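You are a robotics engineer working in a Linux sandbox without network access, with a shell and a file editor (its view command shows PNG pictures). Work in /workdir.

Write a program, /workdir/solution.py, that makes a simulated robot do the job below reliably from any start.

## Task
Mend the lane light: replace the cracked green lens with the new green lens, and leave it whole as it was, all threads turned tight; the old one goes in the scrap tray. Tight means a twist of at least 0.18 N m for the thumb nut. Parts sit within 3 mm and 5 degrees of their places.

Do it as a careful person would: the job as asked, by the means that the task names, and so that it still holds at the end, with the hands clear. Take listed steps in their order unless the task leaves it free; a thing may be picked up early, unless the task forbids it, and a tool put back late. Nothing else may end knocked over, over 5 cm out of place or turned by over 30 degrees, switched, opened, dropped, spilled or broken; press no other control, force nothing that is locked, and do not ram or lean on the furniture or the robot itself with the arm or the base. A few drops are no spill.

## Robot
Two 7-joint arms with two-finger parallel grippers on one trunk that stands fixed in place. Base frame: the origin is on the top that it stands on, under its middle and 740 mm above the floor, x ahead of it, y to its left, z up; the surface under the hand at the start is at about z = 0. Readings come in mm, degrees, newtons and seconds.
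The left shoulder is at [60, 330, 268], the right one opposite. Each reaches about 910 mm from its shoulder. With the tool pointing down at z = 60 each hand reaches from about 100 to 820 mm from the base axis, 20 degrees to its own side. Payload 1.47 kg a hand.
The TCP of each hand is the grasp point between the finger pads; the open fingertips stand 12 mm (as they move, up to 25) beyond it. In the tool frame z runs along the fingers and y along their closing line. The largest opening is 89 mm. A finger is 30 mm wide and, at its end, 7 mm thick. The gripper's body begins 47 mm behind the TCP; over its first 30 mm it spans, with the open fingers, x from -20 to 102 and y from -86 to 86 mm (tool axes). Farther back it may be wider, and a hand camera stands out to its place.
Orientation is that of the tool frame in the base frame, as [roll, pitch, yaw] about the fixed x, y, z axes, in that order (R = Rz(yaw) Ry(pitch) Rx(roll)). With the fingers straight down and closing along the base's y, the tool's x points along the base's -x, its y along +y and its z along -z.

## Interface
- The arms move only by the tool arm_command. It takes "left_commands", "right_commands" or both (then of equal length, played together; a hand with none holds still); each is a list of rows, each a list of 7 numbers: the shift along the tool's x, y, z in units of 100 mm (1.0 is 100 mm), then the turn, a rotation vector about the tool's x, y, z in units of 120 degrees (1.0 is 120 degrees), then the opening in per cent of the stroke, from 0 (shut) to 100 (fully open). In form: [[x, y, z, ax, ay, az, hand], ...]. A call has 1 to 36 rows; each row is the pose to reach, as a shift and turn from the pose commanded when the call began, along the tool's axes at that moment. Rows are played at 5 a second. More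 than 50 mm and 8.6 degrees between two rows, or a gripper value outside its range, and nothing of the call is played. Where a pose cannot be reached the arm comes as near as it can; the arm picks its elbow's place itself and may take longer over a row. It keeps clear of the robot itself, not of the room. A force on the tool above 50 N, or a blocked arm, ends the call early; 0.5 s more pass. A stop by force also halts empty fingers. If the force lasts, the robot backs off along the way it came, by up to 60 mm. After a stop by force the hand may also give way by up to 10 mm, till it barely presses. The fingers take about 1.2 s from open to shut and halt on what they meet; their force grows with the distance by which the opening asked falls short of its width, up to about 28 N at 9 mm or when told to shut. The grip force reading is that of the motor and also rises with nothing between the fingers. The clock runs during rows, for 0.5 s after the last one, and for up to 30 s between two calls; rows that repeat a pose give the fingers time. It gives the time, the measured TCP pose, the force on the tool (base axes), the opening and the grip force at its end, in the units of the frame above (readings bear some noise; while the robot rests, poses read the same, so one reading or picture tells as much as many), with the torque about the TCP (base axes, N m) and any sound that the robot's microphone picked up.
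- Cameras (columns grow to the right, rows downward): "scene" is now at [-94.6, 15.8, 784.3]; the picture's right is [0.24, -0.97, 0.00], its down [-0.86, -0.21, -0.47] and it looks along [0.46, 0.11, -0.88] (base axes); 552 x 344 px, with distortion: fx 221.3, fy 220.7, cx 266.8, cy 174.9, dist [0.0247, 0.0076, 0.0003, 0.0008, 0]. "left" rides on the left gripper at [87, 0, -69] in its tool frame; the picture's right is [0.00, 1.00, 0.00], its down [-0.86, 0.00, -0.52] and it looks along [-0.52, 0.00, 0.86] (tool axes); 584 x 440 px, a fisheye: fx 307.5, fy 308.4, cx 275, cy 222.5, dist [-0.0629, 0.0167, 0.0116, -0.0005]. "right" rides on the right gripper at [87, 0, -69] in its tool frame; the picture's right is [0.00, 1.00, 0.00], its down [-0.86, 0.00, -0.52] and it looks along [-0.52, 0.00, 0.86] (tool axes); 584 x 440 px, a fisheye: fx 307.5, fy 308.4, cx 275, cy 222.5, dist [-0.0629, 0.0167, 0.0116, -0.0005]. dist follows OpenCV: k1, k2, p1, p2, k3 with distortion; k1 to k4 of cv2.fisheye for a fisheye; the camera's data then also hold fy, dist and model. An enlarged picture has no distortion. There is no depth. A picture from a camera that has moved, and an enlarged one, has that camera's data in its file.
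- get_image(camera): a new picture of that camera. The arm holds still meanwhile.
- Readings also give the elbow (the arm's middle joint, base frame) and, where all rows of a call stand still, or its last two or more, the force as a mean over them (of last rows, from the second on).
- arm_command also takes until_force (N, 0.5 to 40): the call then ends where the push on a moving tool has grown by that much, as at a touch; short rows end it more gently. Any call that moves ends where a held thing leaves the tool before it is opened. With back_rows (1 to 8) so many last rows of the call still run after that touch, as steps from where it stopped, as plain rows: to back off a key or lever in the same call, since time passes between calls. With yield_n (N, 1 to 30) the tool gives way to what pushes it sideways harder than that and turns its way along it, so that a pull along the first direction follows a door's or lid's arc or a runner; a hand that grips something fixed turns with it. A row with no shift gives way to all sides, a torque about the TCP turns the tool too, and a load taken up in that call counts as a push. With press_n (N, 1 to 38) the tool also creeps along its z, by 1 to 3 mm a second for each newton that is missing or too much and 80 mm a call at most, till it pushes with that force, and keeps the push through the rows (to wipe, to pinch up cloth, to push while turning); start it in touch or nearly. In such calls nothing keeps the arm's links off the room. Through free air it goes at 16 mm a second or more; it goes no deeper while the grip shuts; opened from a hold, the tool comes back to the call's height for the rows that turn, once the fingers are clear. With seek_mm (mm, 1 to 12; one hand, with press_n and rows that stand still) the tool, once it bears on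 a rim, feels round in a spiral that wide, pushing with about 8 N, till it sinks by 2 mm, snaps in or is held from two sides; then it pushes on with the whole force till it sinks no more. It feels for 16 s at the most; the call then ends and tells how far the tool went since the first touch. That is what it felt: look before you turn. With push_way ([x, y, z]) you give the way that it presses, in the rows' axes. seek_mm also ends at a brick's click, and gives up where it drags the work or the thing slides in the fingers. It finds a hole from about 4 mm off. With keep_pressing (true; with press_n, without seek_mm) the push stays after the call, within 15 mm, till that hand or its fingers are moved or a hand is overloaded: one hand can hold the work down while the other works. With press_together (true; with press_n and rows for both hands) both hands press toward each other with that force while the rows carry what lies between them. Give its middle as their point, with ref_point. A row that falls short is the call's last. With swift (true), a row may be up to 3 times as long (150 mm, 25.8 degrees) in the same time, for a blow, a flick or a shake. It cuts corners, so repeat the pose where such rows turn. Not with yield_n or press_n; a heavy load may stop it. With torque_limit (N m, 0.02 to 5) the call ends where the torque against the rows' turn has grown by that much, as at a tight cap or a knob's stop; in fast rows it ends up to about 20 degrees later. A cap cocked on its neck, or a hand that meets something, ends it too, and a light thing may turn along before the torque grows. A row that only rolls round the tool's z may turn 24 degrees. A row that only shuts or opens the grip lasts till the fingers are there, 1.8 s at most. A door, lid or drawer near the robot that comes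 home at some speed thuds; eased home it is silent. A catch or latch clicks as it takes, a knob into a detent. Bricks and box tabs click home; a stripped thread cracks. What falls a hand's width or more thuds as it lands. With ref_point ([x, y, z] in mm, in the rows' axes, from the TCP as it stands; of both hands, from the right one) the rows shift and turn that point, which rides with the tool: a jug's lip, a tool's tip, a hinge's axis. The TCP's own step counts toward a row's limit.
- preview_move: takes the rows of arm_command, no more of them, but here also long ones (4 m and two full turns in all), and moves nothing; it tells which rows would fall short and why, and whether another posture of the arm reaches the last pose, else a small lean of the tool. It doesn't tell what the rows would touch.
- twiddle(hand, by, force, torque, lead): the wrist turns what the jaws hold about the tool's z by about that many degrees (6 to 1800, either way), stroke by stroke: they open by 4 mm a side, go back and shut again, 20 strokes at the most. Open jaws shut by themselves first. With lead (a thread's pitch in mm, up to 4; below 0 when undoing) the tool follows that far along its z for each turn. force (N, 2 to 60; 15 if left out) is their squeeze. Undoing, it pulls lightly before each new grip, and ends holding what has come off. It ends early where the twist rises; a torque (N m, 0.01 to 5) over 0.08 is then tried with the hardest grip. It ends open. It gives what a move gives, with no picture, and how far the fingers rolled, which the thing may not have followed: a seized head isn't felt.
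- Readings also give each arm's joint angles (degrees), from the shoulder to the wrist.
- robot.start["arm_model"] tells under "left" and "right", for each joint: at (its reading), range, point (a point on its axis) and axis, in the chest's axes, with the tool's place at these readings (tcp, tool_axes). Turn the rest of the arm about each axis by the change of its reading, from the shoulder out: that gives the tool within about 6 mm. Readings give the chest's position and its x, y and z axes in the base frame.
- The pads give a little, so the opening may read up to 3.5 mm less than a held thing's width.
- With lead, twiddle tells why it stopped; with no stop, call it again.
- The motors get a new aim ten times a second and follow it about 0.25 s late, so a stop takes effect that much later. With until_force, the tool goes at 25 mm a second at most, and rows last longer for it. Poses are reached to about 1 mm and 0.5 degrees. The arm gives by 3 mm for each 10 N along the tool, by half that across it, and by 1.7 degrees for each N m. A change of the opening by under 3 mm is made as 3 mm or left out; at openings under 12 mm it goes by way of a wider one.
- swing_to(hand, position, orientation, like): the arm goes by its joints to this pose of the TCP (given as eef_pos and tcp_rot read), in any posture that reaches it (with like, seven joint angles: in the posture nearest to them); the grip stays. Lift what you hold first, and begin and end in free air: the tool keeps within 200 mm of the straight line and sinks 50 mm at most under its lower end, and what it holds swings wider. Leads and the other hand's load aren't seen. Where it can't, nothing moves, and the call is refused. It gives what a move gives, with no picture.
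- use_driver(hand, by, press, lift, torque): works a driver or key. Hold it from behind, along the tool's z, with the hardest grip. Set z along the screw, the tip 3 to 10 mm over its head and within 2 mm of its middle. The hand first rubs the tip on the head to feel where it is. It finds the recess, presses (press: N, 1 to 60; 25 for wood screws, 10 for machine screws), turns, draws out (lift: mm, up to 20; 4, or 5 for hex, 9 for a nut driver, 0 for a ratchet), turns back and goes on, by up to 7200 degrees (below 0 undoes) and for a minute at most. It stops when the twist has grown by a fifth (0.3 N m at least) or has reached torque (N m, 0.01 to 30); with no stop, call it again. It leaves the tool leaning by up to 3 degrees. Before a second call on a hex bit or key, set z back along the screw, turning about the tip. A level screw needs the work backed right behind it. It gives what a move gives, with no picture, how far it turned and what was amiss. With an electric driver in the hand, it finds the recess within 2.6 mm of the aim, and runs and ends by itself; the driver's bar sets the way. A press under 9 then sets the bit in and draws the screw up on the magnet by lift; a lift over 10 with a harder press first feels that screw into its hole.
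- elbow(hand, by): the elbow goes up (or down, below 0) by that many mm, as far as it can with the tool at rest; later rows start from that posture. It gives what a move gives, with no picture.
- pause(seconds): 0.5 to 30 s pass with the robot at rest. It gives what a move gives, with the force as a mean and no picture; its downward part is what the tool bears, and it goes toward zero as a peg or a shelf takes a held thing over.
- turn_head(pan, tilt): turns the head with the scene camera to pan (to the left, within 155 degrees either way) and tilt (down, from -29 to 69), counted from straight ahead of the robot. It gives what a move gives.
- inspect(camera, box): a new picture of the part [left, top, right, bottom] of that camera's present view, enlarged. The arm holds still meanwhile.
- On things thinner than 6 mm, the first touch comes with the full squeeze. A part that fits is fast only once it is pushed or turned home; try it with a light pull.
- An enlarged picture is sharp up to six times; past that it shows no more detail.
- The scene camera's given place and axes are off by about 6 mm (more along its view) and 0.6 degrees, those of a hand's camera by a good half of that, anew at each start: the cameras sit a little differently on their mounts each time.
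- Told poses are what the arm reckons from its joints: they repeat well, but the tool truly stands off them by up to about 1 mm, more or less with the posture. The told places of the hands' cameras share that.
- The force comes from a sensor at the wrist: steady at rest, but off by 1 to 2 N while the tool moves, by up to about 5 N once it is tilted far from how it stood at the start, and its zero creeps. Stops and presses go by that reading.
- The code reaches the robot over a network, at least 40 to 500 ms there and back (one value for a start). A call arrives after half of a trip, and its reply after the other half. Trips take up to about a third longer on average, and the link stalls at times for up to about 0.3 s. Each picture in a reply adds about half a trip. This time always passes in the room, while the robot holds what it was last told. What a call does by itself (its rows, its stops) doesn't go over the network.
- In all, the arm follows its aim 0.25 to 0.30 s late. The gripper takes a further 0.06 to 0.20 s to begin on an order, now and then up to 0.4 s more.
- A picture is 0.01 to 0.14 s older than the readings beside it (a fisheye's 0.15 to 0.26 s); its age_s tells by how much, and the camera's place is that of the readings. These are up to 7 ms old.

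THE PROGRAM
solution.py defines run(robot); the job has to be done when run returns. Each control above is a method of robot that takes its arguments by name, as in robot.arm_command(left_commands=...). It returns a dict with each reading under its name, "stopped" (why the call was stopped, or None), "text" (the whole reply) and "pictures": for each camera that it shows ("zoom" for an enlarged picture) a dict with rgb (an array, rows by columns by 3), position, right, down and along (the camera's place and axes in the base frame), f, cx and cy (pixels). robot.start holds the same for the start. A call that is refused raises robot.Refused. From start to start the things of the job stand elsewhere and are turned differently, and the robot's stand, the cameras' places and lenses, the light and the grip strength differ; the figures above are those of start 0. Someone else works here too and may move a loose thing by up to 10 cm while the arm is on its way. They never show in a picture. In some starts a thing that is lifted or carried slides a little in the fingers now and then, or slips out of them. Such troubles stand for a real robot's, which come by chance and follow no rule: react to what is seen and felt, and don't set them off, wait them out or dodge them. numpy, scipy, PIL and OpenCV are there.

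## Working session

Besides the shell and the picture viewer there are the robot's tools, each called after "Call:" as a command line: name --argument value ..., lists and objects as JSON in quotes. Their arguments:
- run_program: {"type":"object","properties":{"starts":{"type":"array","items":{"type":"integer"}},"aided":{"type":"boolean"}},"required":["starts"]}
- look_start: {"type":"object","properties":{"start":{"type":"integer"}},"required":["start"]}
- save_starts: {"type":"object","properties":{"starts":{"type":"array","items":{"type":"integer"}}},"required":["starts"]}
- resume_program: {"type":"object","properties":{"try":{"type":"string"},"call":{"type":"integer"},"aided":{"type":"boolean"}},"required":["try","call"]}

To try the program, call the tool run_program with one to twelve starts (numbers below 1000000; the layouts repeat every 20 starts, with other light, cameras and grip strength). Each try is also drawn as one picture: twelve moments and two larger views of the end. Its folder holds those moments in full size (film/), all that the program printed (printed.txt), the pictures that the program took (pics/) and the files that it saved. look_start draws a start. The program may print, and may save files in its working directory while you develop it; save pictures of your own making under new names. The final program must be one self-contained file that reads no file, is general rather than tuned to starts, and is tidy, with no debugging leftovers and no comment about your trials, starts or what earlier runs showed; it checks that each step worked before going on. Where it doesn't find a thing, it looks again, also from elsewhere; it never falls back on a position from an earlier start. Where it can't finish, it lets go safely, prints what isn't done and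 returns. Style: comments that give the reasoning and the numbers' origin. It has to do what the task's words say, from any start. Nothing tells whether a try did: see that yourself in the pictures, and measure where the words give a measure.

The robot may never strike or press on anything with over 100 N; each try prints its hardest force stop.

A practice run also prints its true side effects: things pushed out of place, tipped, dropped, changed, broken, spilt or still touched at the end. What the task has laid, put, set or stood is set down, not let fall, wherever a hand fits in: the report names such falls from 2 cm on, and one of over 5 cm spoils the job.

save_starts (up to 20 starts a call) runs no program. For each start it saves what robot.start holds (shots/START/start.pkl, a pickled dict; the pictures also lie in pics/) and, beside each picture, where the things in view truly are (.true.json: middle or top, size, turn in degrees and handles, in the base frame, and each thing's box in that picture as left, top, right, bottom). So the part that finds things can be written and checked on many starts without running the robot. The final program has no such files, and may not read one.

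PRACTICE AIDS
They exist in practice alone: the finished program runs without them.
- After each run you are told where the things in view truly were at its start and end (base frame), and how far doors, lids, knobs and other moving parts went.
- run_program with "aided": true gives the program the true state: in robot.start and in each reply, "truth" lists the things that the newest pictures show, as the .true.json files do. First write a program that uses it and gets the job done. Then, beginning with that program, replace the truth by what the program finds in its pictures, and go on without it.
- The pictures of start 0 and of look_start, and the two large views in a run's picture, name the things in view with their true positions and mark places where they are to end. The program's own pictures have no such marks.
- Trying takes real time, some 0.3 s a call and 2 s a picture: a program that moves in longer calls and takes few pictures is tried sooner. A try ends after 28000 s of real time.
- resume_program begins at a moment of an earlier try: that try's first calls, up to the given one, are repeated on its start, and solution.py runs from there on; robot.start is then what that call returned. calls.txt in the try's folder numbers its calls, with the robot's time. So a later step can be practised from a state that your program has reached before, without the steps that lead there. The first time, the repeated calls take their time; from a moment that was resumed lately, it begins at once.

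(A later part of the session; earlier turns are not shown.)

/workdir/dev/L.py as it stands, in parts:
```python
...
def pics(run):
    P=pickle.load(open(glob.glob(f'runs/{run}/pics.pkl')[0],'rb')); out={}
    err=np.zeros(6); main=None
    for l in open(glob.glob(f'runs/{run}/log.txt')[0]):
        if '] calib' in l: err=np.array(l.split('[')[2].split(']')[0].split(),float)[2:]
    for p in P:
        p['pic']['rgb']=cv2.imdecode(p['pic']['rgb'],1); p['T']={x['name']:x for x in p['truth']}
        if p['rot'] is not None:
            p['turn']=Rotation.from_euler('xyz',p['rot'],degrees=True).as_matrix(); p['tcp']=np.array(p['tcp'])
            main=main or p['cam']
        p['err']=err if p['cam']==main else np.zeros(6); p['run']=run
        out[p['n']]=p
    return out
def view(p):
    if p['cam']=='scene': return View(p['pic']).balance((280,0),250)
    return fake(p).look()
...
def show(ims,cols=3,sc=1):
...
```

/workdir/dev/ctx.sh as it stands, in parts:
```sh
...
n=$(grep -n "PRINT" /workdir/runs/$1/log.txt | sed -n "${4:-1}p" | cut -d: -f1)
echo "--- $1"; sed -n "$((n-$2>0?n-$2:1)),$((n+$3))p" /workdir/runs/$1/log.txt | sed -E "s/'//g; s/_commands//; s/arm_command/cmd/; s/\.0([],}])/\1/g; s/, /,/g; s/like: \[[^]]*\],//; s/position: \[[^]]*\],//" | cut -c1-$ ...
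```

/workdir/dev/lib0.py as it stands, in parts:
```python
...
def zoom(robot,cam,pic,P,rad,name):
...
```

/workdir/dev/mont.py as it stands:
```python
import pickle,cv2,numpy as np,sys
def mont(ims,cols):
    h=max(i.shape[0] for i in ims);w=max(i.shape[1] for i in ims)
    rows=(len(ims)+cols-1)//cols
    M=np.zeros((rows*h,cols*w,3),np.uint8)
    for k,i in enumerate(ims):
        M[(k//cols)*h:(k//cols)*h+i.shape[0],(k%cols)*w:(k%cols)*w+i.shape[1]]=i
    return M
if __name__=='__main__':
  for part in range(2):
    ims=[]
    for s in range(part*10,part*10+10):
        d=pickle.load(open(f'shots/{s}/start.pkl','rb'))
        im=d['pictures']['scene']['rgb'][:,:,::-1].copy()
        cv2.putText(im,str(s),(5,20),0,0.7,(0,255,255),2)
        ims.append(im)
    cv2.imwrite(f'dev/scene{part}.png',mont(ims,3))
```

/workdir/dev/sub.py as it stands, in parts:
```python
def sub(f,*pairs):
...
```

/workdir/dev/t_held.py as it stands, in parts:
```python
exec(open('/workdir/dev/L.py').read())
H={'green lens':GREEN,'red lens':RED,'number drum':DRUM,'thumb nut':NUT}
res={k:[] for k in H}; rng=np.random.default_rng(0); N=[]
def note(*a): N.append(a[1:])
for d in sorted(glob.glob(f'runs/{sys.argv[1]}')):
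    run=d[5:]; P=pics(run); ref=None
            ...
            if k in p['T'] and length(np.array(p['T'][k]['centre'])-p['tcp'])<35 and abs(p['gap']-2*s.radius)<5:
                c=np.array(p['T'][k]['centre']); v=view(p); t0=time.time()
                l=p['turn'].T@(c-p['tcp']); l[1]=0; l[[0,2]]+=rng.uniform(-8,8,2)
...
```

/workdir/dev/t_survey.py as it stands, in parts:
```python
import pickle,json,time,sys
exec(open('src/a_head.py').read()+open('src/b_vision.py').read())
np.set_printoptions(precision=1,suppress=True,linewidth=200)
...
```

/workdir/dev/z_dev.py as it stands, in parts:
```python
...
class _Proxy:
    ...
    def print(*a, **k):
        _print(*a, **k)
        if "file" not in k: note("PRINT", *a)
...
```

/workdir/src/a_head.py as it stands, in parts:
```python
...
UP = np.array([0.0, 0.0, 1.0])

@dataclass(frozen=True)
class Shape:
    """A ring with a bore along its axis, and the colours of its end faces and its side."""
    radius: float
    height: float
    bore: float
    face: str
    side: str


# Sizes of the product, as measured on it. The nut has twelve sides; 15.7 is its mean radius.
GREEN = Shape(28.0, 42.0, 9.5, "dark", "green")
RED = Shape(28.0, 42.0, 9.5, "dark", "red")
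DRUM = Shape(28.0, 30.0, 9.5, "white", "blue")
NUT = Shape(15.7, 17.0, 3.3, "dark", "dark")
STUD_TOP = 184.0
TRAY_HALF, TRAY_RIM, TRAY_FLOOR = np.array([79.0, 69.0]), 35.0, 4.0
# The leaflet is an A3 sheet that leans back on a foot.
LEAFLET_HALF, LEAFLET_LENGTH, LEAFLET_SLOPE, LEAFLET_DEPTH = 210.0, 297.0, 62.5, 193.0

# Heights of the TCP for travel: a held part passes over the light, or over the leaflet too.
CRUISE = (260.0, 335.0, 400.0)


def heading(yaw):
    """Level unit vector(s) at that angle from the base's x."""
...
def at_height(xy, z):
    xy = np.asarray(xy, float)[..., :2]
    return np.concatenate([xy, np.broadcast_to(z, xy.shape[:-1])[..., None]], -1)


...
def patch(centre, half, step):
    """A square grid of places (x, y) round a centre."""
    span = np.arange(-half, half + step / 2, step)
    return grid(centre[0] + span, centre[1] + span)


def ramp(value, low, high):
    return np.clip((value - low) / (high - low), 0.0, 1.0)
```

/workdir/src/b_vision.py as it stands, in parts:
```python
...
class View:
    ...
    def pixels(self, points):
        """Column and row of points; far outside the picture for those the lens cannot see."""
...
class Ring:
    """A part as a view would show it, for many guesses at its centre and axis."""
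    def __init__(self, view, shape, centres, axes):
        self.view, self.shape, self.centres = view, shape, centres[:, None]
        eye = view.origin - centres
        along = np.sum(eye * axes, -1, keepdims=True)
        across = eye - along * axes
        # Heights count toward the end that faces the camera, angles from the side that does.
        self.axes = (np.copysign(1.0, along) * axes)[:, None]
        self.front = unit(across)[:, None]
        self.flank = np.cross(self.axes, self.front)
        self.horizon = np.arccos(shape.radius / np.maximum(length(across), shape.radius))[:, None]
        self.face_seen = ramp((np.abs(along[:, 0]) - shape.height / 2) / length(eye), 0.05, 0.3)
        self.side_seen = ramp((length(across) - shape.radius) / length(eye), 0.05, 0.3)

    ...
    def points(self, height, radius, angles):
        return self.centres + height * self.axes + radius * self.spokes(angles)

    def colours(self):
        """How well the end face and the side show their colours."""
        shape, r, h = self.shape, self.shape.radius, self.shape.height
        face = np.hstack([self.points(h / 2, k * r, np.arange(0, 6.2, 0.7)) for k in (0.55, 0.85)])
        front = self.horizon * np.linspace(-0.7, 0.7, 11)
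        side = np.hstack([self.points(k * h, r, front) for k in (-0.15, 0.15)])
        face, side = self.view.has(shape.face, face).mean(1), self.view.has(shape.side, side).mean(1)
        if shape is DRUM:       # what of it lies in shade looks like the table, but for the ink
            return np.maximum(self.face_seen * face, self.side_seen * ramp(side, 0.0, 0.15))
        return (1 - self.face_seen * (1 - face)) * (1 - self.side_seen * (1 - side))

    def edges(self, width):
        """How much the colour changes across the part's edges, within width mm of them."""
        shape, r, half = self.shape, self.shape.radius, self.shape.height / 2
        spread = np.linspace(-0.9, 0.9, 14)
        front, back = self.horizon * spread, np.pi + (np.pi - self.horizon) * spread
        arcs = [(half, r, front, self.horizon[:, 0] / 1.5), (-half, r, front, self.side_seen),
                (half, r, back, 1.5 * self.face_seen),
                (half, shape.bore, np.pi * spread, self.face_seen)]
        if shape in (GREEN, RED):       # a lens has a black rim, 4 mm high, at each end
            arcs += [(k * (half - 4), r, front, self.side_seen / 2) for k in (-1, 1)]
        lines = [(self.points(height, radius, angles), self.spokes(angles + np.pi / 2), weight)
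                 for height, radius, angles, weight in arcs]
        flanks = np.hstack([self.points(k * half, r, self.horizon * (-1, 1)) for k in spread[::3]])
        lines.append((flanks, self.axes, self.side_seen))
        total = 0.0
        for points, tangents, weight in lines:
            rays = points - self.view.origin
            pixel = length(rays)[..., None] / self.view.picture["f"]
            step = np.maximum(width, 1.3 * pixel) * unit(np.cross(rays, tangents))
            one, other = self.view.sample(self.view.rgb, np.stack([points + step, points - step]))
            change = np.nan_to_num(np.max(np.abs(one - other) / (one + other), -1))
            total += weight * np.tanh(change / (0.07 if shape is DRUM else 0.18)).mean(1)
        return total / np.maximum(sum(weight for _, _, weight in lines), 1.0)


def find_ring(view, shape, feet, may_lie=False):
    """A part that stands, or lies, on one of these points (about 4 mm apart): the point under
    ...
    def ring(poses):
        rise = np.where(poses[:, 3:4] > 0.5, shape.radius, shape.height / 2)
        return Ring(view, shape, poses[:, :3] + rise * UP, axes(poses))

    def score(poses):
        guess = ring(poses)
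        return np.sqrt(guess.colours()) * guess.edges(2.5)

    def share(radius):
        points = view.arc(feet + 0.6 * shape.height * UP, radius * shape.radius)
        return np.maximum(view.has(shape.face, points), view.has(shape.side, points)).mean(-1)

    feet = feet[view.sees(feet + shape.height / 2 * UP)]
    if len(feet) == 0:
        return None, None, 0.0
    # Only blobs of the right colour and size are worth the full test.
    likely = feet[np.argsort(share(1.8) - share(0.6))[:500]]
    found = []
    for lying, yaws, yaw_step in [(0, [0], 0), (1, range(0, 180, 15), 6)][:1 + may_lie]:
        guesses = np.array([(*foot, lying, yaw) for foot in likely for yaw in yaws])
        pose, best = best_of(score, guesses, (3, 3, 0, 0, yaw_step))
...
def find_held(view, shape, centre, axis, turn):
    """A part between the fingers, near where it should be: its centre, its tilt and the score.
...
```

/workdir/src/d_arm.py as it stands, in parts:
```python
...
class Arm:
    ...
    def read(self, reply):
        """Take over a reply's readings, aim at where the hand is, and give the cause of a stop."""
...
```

```bash
cd /workdir && cat dev/m.py; python - <<'E'
import cv2,glob,sys
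sys.path.insert(0,'dev')
from mont import mont
ims=[cv2.imread(f) for f in sorted(glob.glob('runs/002_start0/pics/*zoom.png'))]
print([i.shape for i in ims])
cv2.imwrite('dev/v.png',mont([cv2.resize(i,None,fx=520/max(i.shape),fy=520/max(i.shape)) for i in ims],3))
E
```

```text
import sys,cv2
sys.path.insert(0,'/workdir/dev')
from mont import mont
cols=int(sys.argv[1]); sc=float(sys.argv[2]); ims=[]
for f in sys.argv[3:]:
    rot=f.startswith('@'); f=f.lstrip('@')
    im=cv2.imread(f)
    if rot: im=im[::-1,::-1].copy()
    if sc!=1: im=cv2.resize(im,None,fx=sc,fy=sc,interpolation=cv2.INTER_AREA if sc<1 else cv2.INTER_CUBIC)
    p=f.split('/')
    cv2.putText(im,(p[1][-10:]+' ' if p[0]=='runs' else '')+p[-1][:-4],(3,14),0,0.45,(0,255,255),1)
    ims.append(im)
cv2.imwrite('/workdir/dev/v.png',mont(ims,cols))
[(584, 584, 3), (584, 584, 3), (584, 584, 3), (347, 552, 3), (584, 584, 3), (584, 584, 3), (584, 584, 3), (584, 584, 3), (584, 584, 3)]
```

View /workdir/dev/v.png

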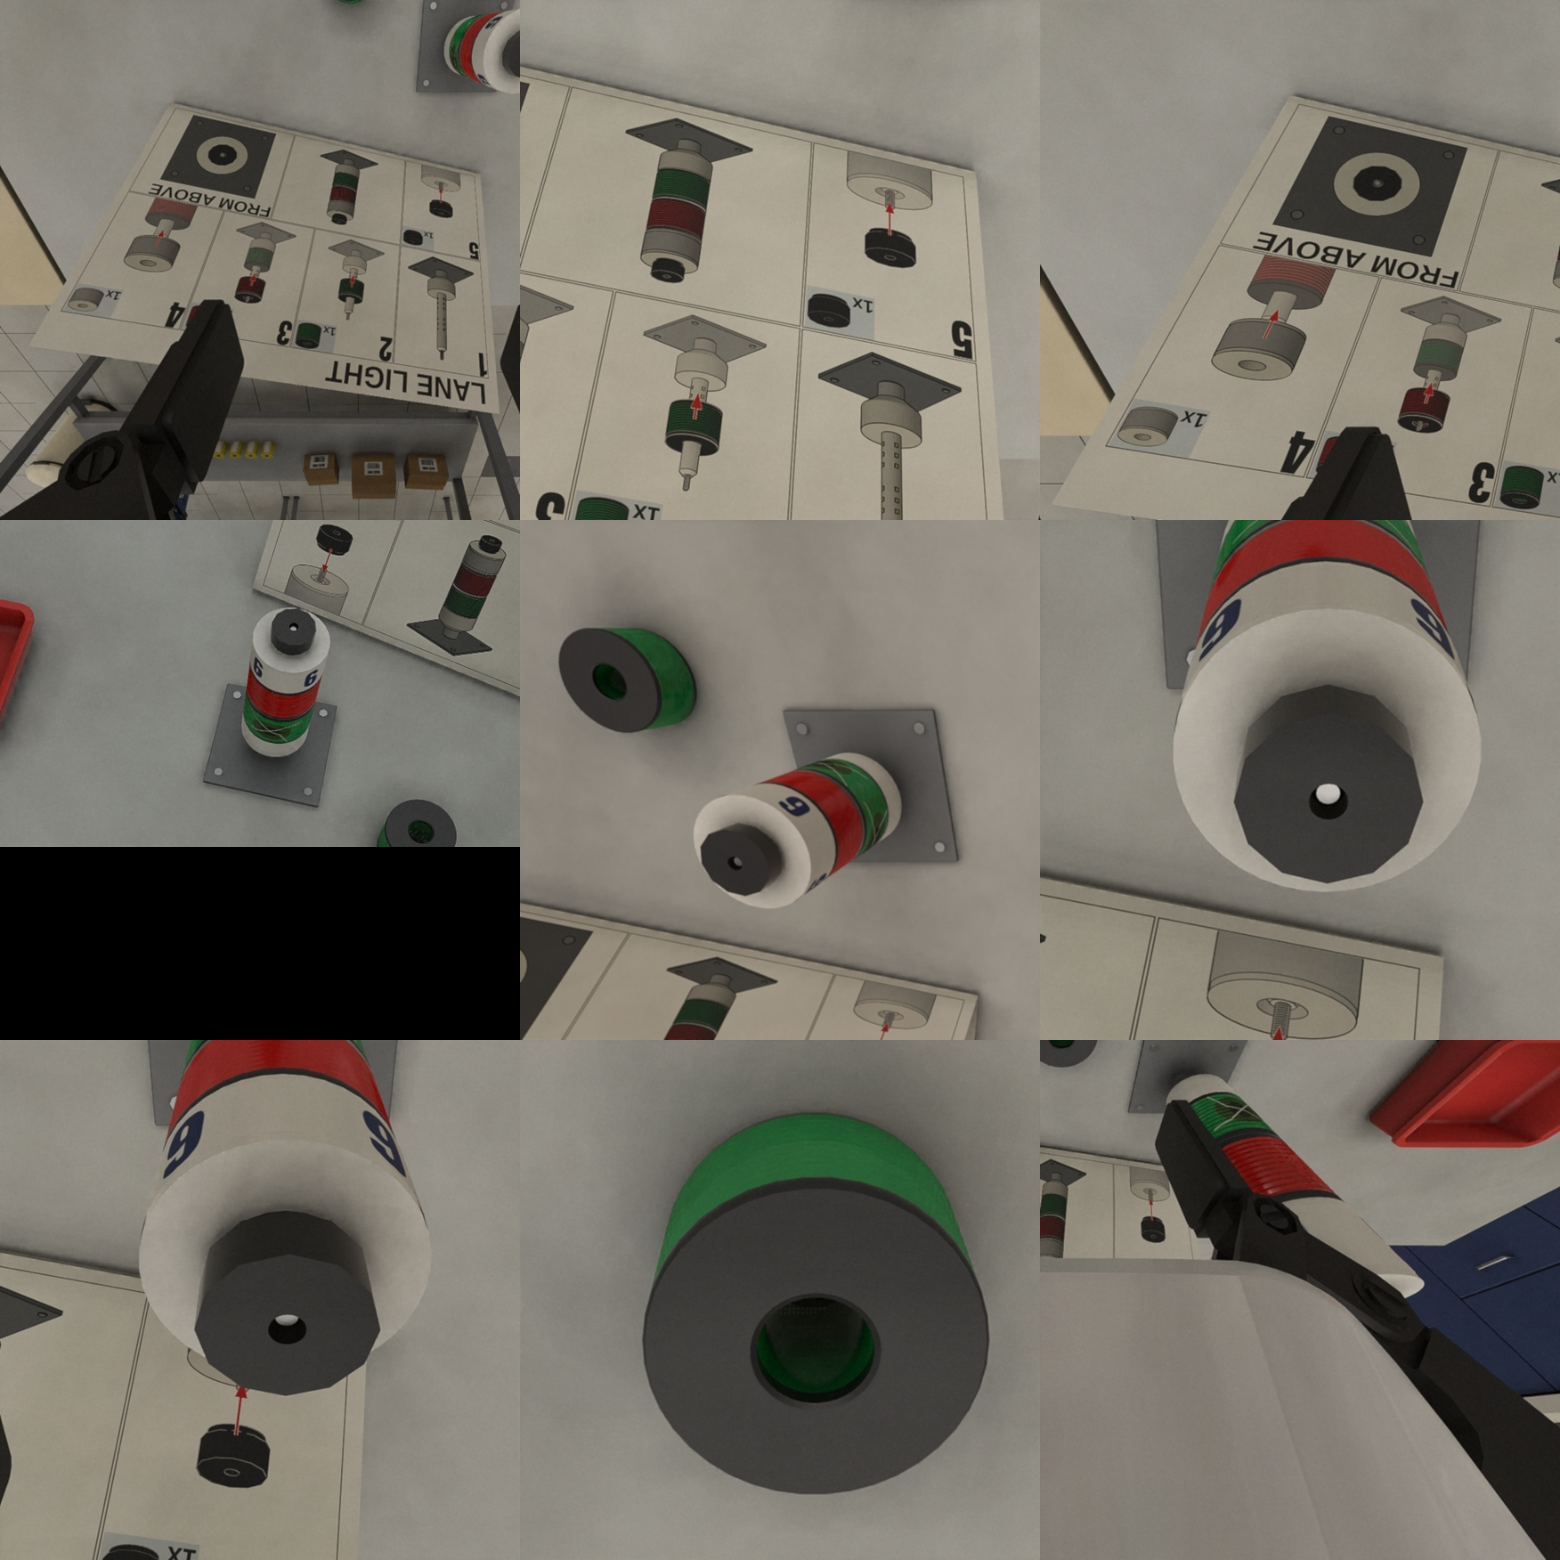

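```bash
cd /workdir && python - <<'E'
import sys; sys.path.insert(0,'dev')
from sub import sub
sub('src/a_head.py',('@dataclass(frozen=True)\nclass Shape','STUD_TOP ='),'''@dataclass(frozen=True)
class Shape:
    """A ring with a bore along its axis, and the colours of its end faces and its side."""
    radius: float
    body: float
    bore: float
    face: str
    side: str
    collar: float = 0.0     # the height of a narrower foot under the body

    @property
    def middle(self):
        return self.collar + self.body / 2

    @property
    def height(self):
        return self.collar + self.body


# Sizes of the product, as measured on it. The nut has twelve sides; 15.7 is its mean radius.
GREEN = Shape(28.0, 42.0, 9.5, "dark", "green")
RED = Shape(28.0, 42.0, 9.5, "dark", "red")
DRUM = Shape(28.0, 30.0, 9.5, "white", "blue")
NUT = Shape(15.7, 13.0, 3.3, "dark", "dark", collar=4.0)
''')
sub('src/b_vision.py','self.face_seen = ramp((np.abs(along[:, 0]) - shape.height / 2)','self.face_seen = ramp((np.abs(along[:, 0]) - shape.body / 2)',
'self.shape.radius, self.shape.height\n','self.shape.radius, self.shape.body\n',
'self.shape.radius, self.shape.height / 2','self.shape.radius, self.shape.body / 2',
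'shape.radius, shape.height / 2)','shape.radius, shape.middle)',
'feet + shape.height / 2 * UP','feet + shape.middle * UP',
('        arcs = [(half, r, front','        if shape in (GREEN'),'''        arcs = [(-half, r, front, self.side_seen), (half, r, back, 1.5 * self.face_seen),
                (half, shape.bore, np.pi * spread, self.face_seen)]
        if shape is not NUT:            # the nut's face and side look alike
            arcs.append((half, r, front, self.horizon[:, 0] / 1.5))
''')
E
sed -i "s/c=np.array(p\['T'\]\[k\]\['centre'\]); v=view/c=np.array(p['T'][k]['centre'])+s.collar\/2*UP; v=view/" dev/t_held.py
python dev/t_held.py '011*' 2>&1 | tail -50 | cut -c1-200
cat > dev/t_cal.py <<'E'
exec(open('/workdir/dev/L.py').read())
for d in sorted(glob.glob(f'runs/{sys.argv[1]}')):
    run=d[5:]; P=list(pics(run).values()); true=np.array(P[0]['T']['red lens']['centre'][:2]); sights=[]; sc=[]
    for p in P[1:6]:
        old=p['err']; p['err']=np.zeros(6); v=view(p)
        f,a,s=find_ring(v,NUT,at_height(patch(true+[9,-14],48,3),170.)); sc.append(s)
        sights.append((v.origin,f+NUT.middle*UP-v.origin,p['turn']))
    def misses(guess):
        error, found = guess[2:], []
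        for origin, ray, turn in sights:
            shift = turn @ error[:3]
            way = Rotation.from_rotvec(turn @ error[3:], degrees=True).apply(ray)
            found.extend((origin + shift + way * (ray[2] - shift[2]) / way[2])[:2] - guess[:2])
        return np.concatenate([np.array(found) / 0.4, error[:3] / 3.0, error[3:] / 0.35])
    fit = least_squares(misses, [*true, *np.zeros(6)], loss="soft_l1", f_scale=2.0)
    o=[l for l in open(d+'/log.txt') if '] calib' in l][0]; o=np.array(o.split('[')[2].split(']')[0].split(),float)
    print(run[9:],np.array(sc),'new',fit.x[:2]-true,'old',o[:2]-true,'d',fit.x[2:]-o[2:],'res',round(np.abs(fit.fun[:-6]).max()*.4,2))
E
python dev/t_cal.py '011*'
```

```text
011_start0 38 thumb nut [-3.98 -2.92 -2.79  0.76  0.  ]
011_start0 40 thumb nut [-3.9  -2.4  -2.48  0.78  0.  ]
011_start0 53 number drum [3.25 3.61 2.09 0.71 0.  ]
011_start0 161 thumb nut [-5.03 -4.73 -5.17  0.8   0.  ]
011_start0 165 thumb nut [-4.37 -2.84 -4.97  0.75  0.  ]
011_start10 40 thumb nut [0.3  2.1  4.68 0.91 0.  ]
011_start10 53 number drum [1.29 2.73 0.96 0.82 0.  ]
011_start10 183 thumb nut [1.49 3.37 7.12 0.86 0.  ]
011_start10 187 thumb nut [1.61 3.91 9.02 0.81 0.  ]
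011_start11 38 thumb nut [-2.6  -1.81 -1.73  0.87  0.  ]
011_start11 40 thumb nut [-2.93 -1.51 -1.56  0.9   0.  ]
011_start11 140 red lens [-1.16 -1.05 -3.06  0.81  0.  ]
011_start11 179 thumb nut [0.56 1.62 6.59 0.89 0.  ]
011_start11 183 thumb nut [1.32 1.15 5.2  0.83 0.  ]
011_start14 38 thumb nut [1.89 2.28 5.63 0.84 0.  ]
011_start14 40 thumb nut [2.96 3.25 9.41 0.76 0.  ]
011_start14 165 thumb nut [0.65 0.54 5.54 0.9  0.  ]
011_start14 169 thumb nut [2.43 2.98 3.78 0.77 0.  ]
011_start2 38 thumb nut [1.31 2.39 6.75 0.84 0.  ]
011_start2 40 thumb nut [1.25 1.28 7.11 0.89 0.  ]
011_start2 124 red lens [-2.42 -1.37 -0.84  0.85  0.  ]
011_start2 164 thumb nut [2.97 4.23 7.05 0.75 0.  ]
011_start2 168 thumb nut [-4.69 -3.38 -5.93  0.7   0.  ]
011_start3 69 red lens [-1.84 -2.53 -0.29  0.84  0.  ]
011_start4 45 thumb nut [-6.2  -4.9  -3.82  0.73  0.  ]
011_start4 47 thumb nut [-6.15 -5.59 -6.08  0.7   0.  ]
011_start5 49 thumb nut [-0.81 -0.17  3.78  0.87  0.  ]
011_start6 40 thumb nut [0.82 1.06 4.81 0.85 1.  ]
011_start6 53 number drum [0.19 0.9  9.19 0.75 0.  ]
011_start7 38 thumb nut [-3.86 -3.75 -5.49  0.78  0.  ]
011_start7 40 thumb nut [-3.93 -3.87 -3.35  0.83  0.  ]
011_start7 122 red lens [-2.75 -2.03  0.09  0.84  0.  ]
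011_start7 161 thumb nut [-3.76 -3.05 -3.49  0.86  0.  ]
011_start7 165 thumb nut [-2.84 -2.13 -9.7   0.74  0.  ]
011_start8 38 thumb nut [1.12 0.84 4.71 0.84 0.  ]
011_start8 40 thumb nut [-5.88 -5.16 -6.08  0.72  0.  ]
011_start9 38 thumb nut [-1.2   0.63  3.91  0.83  0.  ]
011_start9 40 thumb nut [ 2.07  3.86 10.    0.8   0.  ]
011_start9 53 number drum [0.63 2.55 0.54 0.88 0.  ]
0.09700441360473633
green lens 14 mean [-0.99  0.4   0.33  0.88  0.  ] sd [0.63 0.43 0.63 0.03 0.  ] minscore 0.779006942096333
red lens 24 mean [-1.38 -0.9  -1.13  0.85  0.  ] sd [0.64 0.69 1.11 0.03 0.  ] minscore 0.8010788146678486
number drum 37 mean [0.04 0.68 0.32 0.82 0.  ] sd [0.93 0.97 1.62 0.06 0.  ] minscore 0.6487800083110019
thumb nut 36 mean [-1.1  -0.32  1.44  0.81  0.11] sd [2.79 2.84 5.28 0.06 0.31] minscore 0.6996306048499213
[[ 0.89  0.88  0.72  0.93  0.85  0.86  0.99  0.99  0.97  1.    0.99  0.98  0.99  0.98  0.99  1.    0.96  0.96  0.96  0.99  0.99  0.99  1.    0.98  0.99]
 [ 0.77  0.79  0.79  0.79  0.78  0.78  0.83  0.79  0.84  0.84  0.85  0.85  0.84  0.87  0.85  0.85  0.82  0.83  0.8   0.79  0.69  0.69  0.71  0.85  0.5 ]
 [-2.35 -1.39 -2.19 -0.35 -1.   -0.11 -1.54 -2.29 -2.25 -1.4  -1.21 -1.51 -0.07 -0.17  0.2  -1.84  0.03  0.3   0.39 -1.06 -1.01  1.02  1.49 -0.46 -1.9 ]]
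0 [0.95 0.94 0.97 0.9  0.98] new [-0.03  0.17] old [-0.08  0.16] d [ 0.01 -0.1   1.98 -0.04  0.02  0.03] res 0.28
10 [0.94 0.92 0.94 0.88 0.93] new [-0.59  0.04] old [-0.74 -0.01] d [ 1.15  0.2   1.72  0.09 -0.13 -0.1 ] res 0.27
11 [0.97 0.97 0.98 0.91 0.99] new [-0.21 -0.21] old [-0.24 -0.23] d [ 0.65 -0.25  0.98 -0.05 -0.11  0.01] res 0.3
14 [0.92 0.95 0.96 0.91 0.99] new [ 0.4  -1.03] old [ 0.39 -1.02] d [ 0.91 -0.02  1.02 -0.01 -0.06  0.02] res 0.26
2 [0.98 0.98 0.98 0.92 0.94] new [ 0.17 -0.45] old [ 0.2  -0.47] d [-0.21 -0.25  1.52 -0.08  0.06 -0.02] res 0.45
3 [0.98 0.99 0.99 0.96 0.99] new [1.52 0.4 ] old [1.46 0.4 ] d [-0.77  0.04  0.92  0.    0.07  0.03] res 0.25
4 [0.99 0.98 0.98 0.97 0.98] new [-0.06 -0.32] old [-0.12 -0.25] d [ 0.1  -0.06  0.56 -0.   -0.05 -0.02] res 0.43
5 [0.97 0.98 0.97 0.94 0.99] new [ 0.08 -0.03] old [ 0.05 -0.01] d [ 1.25 -0.11  0.51 -0.01 -0.28 -0.03] res 0.36
6 [0.98 0.98 0.96 0.94 0.97] new [ 0.16 -0.09] old [ 0.14 -0.05] d [ 0.54  0.08  1.35  0.02 -0.1   0.01] res 0.4
7 [0.98 0.98 0.99 0.89 0.99] new [-0.1  -0.24] old [-0.03 -0.24] d [-0.56  0.23 -0.76  0.06  0.34  0.01] res 0.21
8 [0.96 0.97 0.97 0.92 0.98] new [-0.53  0.03] old [-0.59  0.06] d [-0.07 -0.02  1.88 -0.01  0.02  0.01] res 0.14
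9 [0.9  0.87 0.89 0.82 0.99] new [-0.22  0.14] old [-0.24  0.12] d [ 0.62 -0.03  1.75 -0.04  0.01  0.01] res 0.32
```

```bash
cd /workdir && cat > dev/t_nut.py <<'E'
exec(open('/workdir/dev/L.py').read())
ims=[]
for run,n in [('0',38),('0',161),('10',183),('14',40),('4',45),('7',38),('8',40),('9',40),('2',168)]:
    p=pics('011_start'+run)[n]; v=view(p); s=NUT
    c=np.array(p['T']['thumb nut']['centre'])+2*UP
    l=p['turn'].T@(c-p['tcp']); l[1]=0; c=p['tcp']+p['turn']@l
    f,tilt,sc=find_held(v,s,c,UP,p['turn'])
    u=v.pixels(c).astype(int); K=4; im=cv2.resize(np.clip(p['pic']['rgb'][u[1]-60:u[1]+60,u[0]-60:u[0]+60]*1.6,0,255).astype(np.uint8),None,fx=K,fy=K,interpolation=cv2.INTER_CUBIC)
    for cc,t,col in ((c,0,(0,255,0)),(f,tilt,(255,0,0))):
        R=Ring(v,s,cc[None],Rotation.from_rotvec(t*p['turn'][:,1],degrees=True).apply(UP)[None])
        a=np.linspace(-3.14,3.14,40)
        for h,r,aa in ((6.5,15.7,a),(-6.5,15.7,a/2),(6.5,3.3,a[::3])):
            for q in (v.pixels(R.points(h,r,aa))[0]-u+60+.5)*K-.5: cv2.circle(im,tuple(q.round().astype(int)),1,col,-1)
    ims.append((im,f"{run} {n} {(f-c)[2]:.1f} {tilt:.0f} {sc:.2f} gap {p['gap']}"))
show(ims,3)
E
python dev/t_nut.py
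```

```text
(no output)
```

View /workdir/dev/v.png

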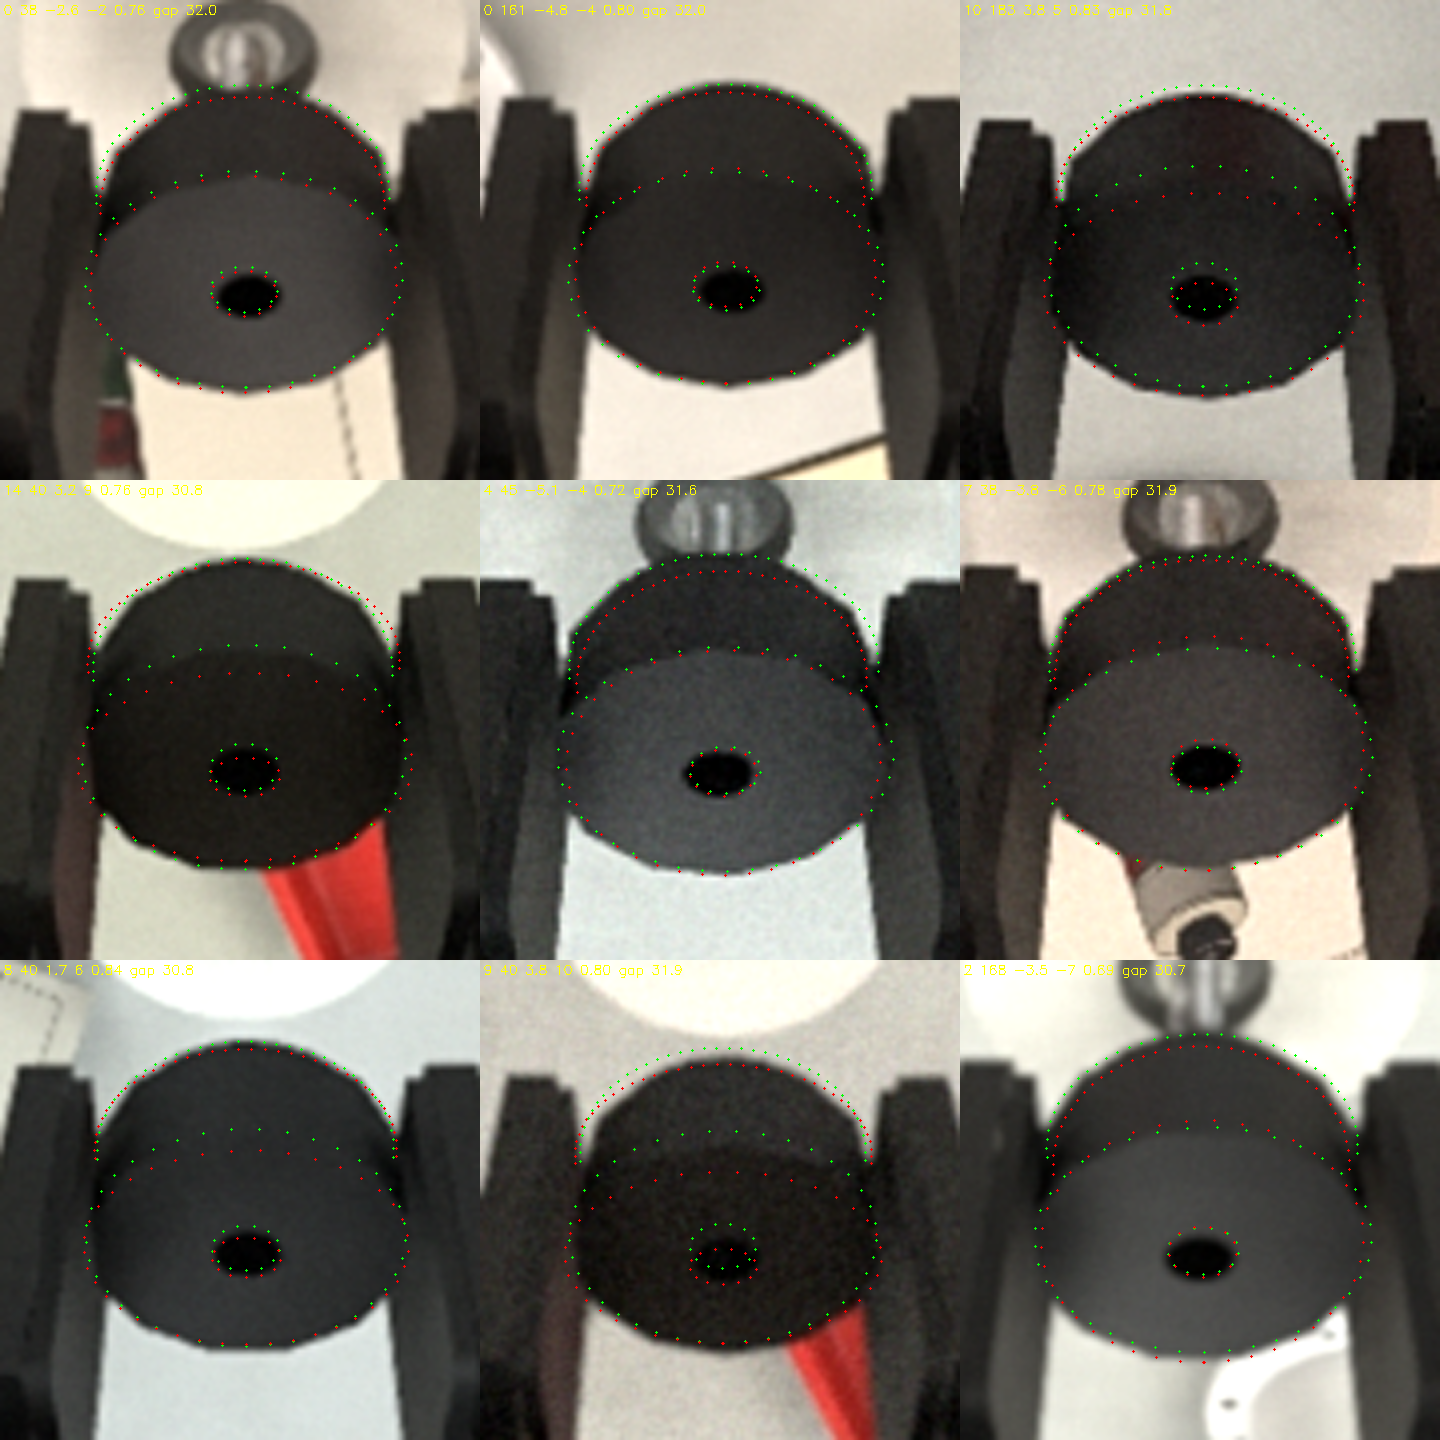

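```bash
cd /workdir && cat > dev/t_cal2.py <<'E'
exec(open('/workdir/dev/L.py').read())
D=[]
for d in sorted(glob.glob(f'runs/011*')):
    P=list(pics(d[5:]).values()); true=np.array(P[0]['T']['red lens']['centre'][:2]); vs=[]
    for p in P[1:6]: p['err']=np.zeros(6); vs.append((view(p),p['turn']))
    D.append((true,vs))
for r,b,c in itertools.product((15.3,15.5,15.7),(12,13),(4,5)):
    S=Shape(r,b,3.0,'dark','dark',c); E=[]; sc=[]; res=[]
    for true,vs in D:
        sights=[]
        for v,turn in vs:
            f,a,s=find_ring(v,S,at_height(patch(true,12,3),170.)); sc.append(Ring(v,S,(f+S.middle*UP)[None],UP[None]).edges(0.2)[0])
            sights.append((v.origin,f+S.middle*UP-v.origin,turn))
        def misses(guess):
            error, found = guess[2:], []
            for origin, ray, turn in sights:
                shift = turn @ error[:3]
                way = Rotation.from_rotvec(turn @ error[3:], degrees=True).apply(ray)
                found.extend((origin + shift + way * (ray[2] - shift[2]) / way[2])[:2] - guess[:2])
            return np.concatenate([np.array(found) / 0.4, error[:3] / 3.0, error[3:] / 0.35])
        fit = least_squares(misses, [*true, *np.zeros(6)], loss="soft_l1", f_scale=2.0); E.append(fit.x[2:]); res.append(fit.fun[:-6]*.4)
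    print(r,b,c,round(np.mean(sc),3),np.mean(E,0),np.std(E,0),round(np.std(res),3))
E
python dev/t_cal2.py
```

```text
15.3 12 4 0.858 [ 1.21 -0.82  1.37 -0.02 -0.39 -0.01] [2.39 1.57 3.68 0.23 0.17 0.1 ] 0.189
15.3 12 5 0.864 [ 0.39 -0.82  1.55 -0.01 -0.32 -0.02] [2.41 1.54 3.75 0.24 0.18 0.11] 0.178
15.3 13 4 0.865 [ 0.65 -0.79  1.58 -0.   -0.35 -0.02] [2.43 1.56 4.07 0.22 0.19 0.11] 0.174
15.3 13 5 0.867 [-0.18 -0.76  1.76  0.01 -0.26 -0.02] [2.39 1.57 4.1  0.21 0.2  0.12] 0.163
15.5 12 4 0.866 [ 1.31 -0.83  1.35 -0.02 -0.4  -0.01] [2.43 1.55 3.86 0.24 0.18 0.11] 0.191
15.5 12 5 0.867 [ 0.49 -0.83  1.56 -0.01 -0.32 -0.01] [2.42 1.55 3.96 0.22 0.19 0.12] 0.176
15.5 13 4 0.867 [ 0.74 -0.78  1.54 -0.   -0.34 -0.02] [2.4  1.57 4.16 0.22 0.2  0.11] 0.17
15.5 13 5 0.865 [-0.1  -0.8   1.76 -0.01 -0.26 -0.01] [2.31 1.54 4.18 0.22 0.21 0.12] 0.158
15.7 12 4 0.864 [ 1.39 -0.81  1.39 -0.02 -0.39 -0.01] [2.44 1.56 4.07 0.22 0.19 0.12] 0.183
15.7 12 5 0.862 [ 0.59 -0.79  1.55 -0.   -0.32 -0.02] [2.39 1.55 4.15 0.22 0.2  0.12] 0.164
15.7 13 4 0.86 [ 0.8  -0.8   1.56 -0.01 -0.34 -0.01] [2.33 1.56 4.3  0.22 0.21 0.11] 0.164
15.7 13 5 0.853 [-0.04 -0.81  1.83 -0.01 -0.27 -0.02] [2.26 1.58 4.4  0.21 0.22 0.12] 0.169
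```

```bash
cd /workdir && for s in 0 2 7 10 11 14; do echo "== $s"; grep -E "twist |final nut|nut on|twiddle.*'by': 1800" runs/011_start$s/log.txt | sed -E "s/\{[^}]*\}//" | cut -c1-260; done; grep -h "left the tool" runs/011*/log.txt | sed -E "s/\{[^}]*\}//" | cut -c1-330; grep -h SOUND runs/011*/log.txt | sed 's/.*SOUND//' | cut -c1-150 | sort | uniq -c
```

```text
== 0
[437] nut on [ 0.78 -0.16  6.2 ]
[504]   # 168 twiddle  p [310.0, 30.4, 202.3] gap 48.0 F [0.4, 0.5, 0.1] rolled 1080.0 
[570]   # 170 twiddle  p [310.2, 30.1, 200.4] gap 48.0 F [0.6, 0.8, -0.1] rolled 900.0 
[598]   # 172 twiddle  p [310.2, 30.0, 199.7] gap 48.0 F [0.6, 1.0, 0.0] rolled 126.0 STOP the twist at the wrist rose to the torque asked for
[601] twist 0.3 -0.05
[605] final nut [309.9   30.66 187.  ] [309.92  30.16]
== 2
[461] nut on [-1.2  -0.93  6.3 ]
[528]   # 171 twiddle  p [260.3, -70.1, 201.8] gap 47.2 F [0.0, 0.2, 0.1] rolled 1090.0 
[593]   # 173 twiddle  p [260.1, -70.6, 200.3] gap 47.2 F [0.1, 0.4, 0.1] rolled 900.0 
[620]   # 175 twiddle  p [260.0, -70.6, 198.5] gap 47.2 F [-0.1, 0.5, -0.1] rolled 132.0 STOP the twist at the wrist rose to the torque asked for
[624] twist 0.5 -0.14
[628] final nut [260.25 -70.87 187.  ] [260.2  -70.47]
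== 7
[529] nut on [-1.47 -0.26  5.9 ]
[593]   # 168 twiddle  p [309.9, 29.7, 204.1] gap 47.9 F [0.0, 0.3, 0.2] rolled 930.0 
[659]   # 170 twiddle  p [310.1, 29.6, 201.0] gap 47.9 F [0.1, 0.3, 0.2] rolled 900.0 
[699]   # 172 twiddle  p [310.1, 29.9, 199.0] gap 47.9 F [0.0, 0.3, 0.2] rolled 299.0 STOP the twist at the wrist rose to the torque asked for
[704] twist 0.4 -0.09
[709] final nut [309.88  29.45 187.  ] [309.97  29.76]
== 10
[493] nut on [ 0.44 -0.69  6.1 ]
[563]   # 190 twiddle  p [309.9, -120.1, 201.8] gap 47.6 F [-0.3, -0.2, -0.5] rolled 1170.0 
[628]   # 192 twiddle  p [309.4, -120.2, 198.6] gap 47.6 F [-0.1, -0.1, -0.5] rolled 900.0 
[654]   # 194 twiddle  p [309.8, -120.2, 199.4] gap 47.2 F [-0.1, -0.2, -0.5] rolled 83.0 STOP the twist at the wrist rose to the torque asked for
[658] twist 0.47 -0.14
[662] final nut [ 309.26 -119.25  187.  ] [ 309.26 -120.01]
== 11
[502] nut on [0.54 0.43 5.7 ]
[570]   # 186 twiddle  p [310.8, -169.9, 202.8] gap 47.2 F [-0.1, -0.7, -0.6] rolled 1000.0 
[636]   # 188 twiddle  p [309.2, -170.3, 199.9] gap 47.2 F [0.2, -0.4, -0.1] rolled 900.0 
[674]   # 190 twiddle  p [309.3, -170.7, 198.3] gap 47.2 F [-0.1, -0.7, 0.0] rolled 262.0 STOP the twist at the wrist rose to the torque asked for
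[678] twist 0.16 0.17
[680] twist 0.31 0.17
[685] final nut [ 309.5  -170.28  187.  ] [ 309.76 -170.23]
== 14
[486] nut on [-0.19  0.32  5.6 ]
[552]   # 172 twiddle  p [310.4, -170.2, 202.9] gap 47.1 F [0.2, 0.2, 0.0] rolled 1030.0 
[617]   # 174 twiddle  p [310.3, -170.2, 199.3] gap 47.1 F [0.3, 0.3, 0.3] rolled 900.0 
[654]   # 176 twiddle  p [310.2, -170.3, 198.7] gap 47.1 F [0.3, 0.4, 0.2] rolled 206.0 STOP the twist at the wrist rose to the torque asked for
[658] twist 0.67 -0.31
[663] final nut [ 310.33 -170.89  187.  ] [ 310.39 -171.02]
[389]   # 123 arm_command  p [333.7, -471.2, 141.8] gap 12.8 F [0.1, -0.1, -0.1] STOP stopped in row 6 (right hand): the held thing left the tool; the commanded pose is now the measured one
[389] PRINT red lens: stopped in row 6 (right hand): the held thing left the tool; the commanded pose is now the measured one
[460]   # 154 swing_to  p [416.7, 297.9, 260.3] gap 24.0 F [-0.4, -0.6, 0.3] q [6.1, -22.9, -0.7, 134.1, -0.5, 68.8, -35.6] STOP stopped (left hand): the held thing left the tool; the commanded pose is now the measured one SOUND heard: thud
[460] PRINT number drum: stopped (left hand): the held thing left the tool; the commanded pose is now the measured one
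[326]   # 95 arm_command  p [165.6, -194.6, 63.5] gap 0.0 F [2.5, -1.1, 0.2] STOP stopped in row 6 (right hand): the held thing left the tool; the commanded pose is now the measured one
      1  heard: thud
```

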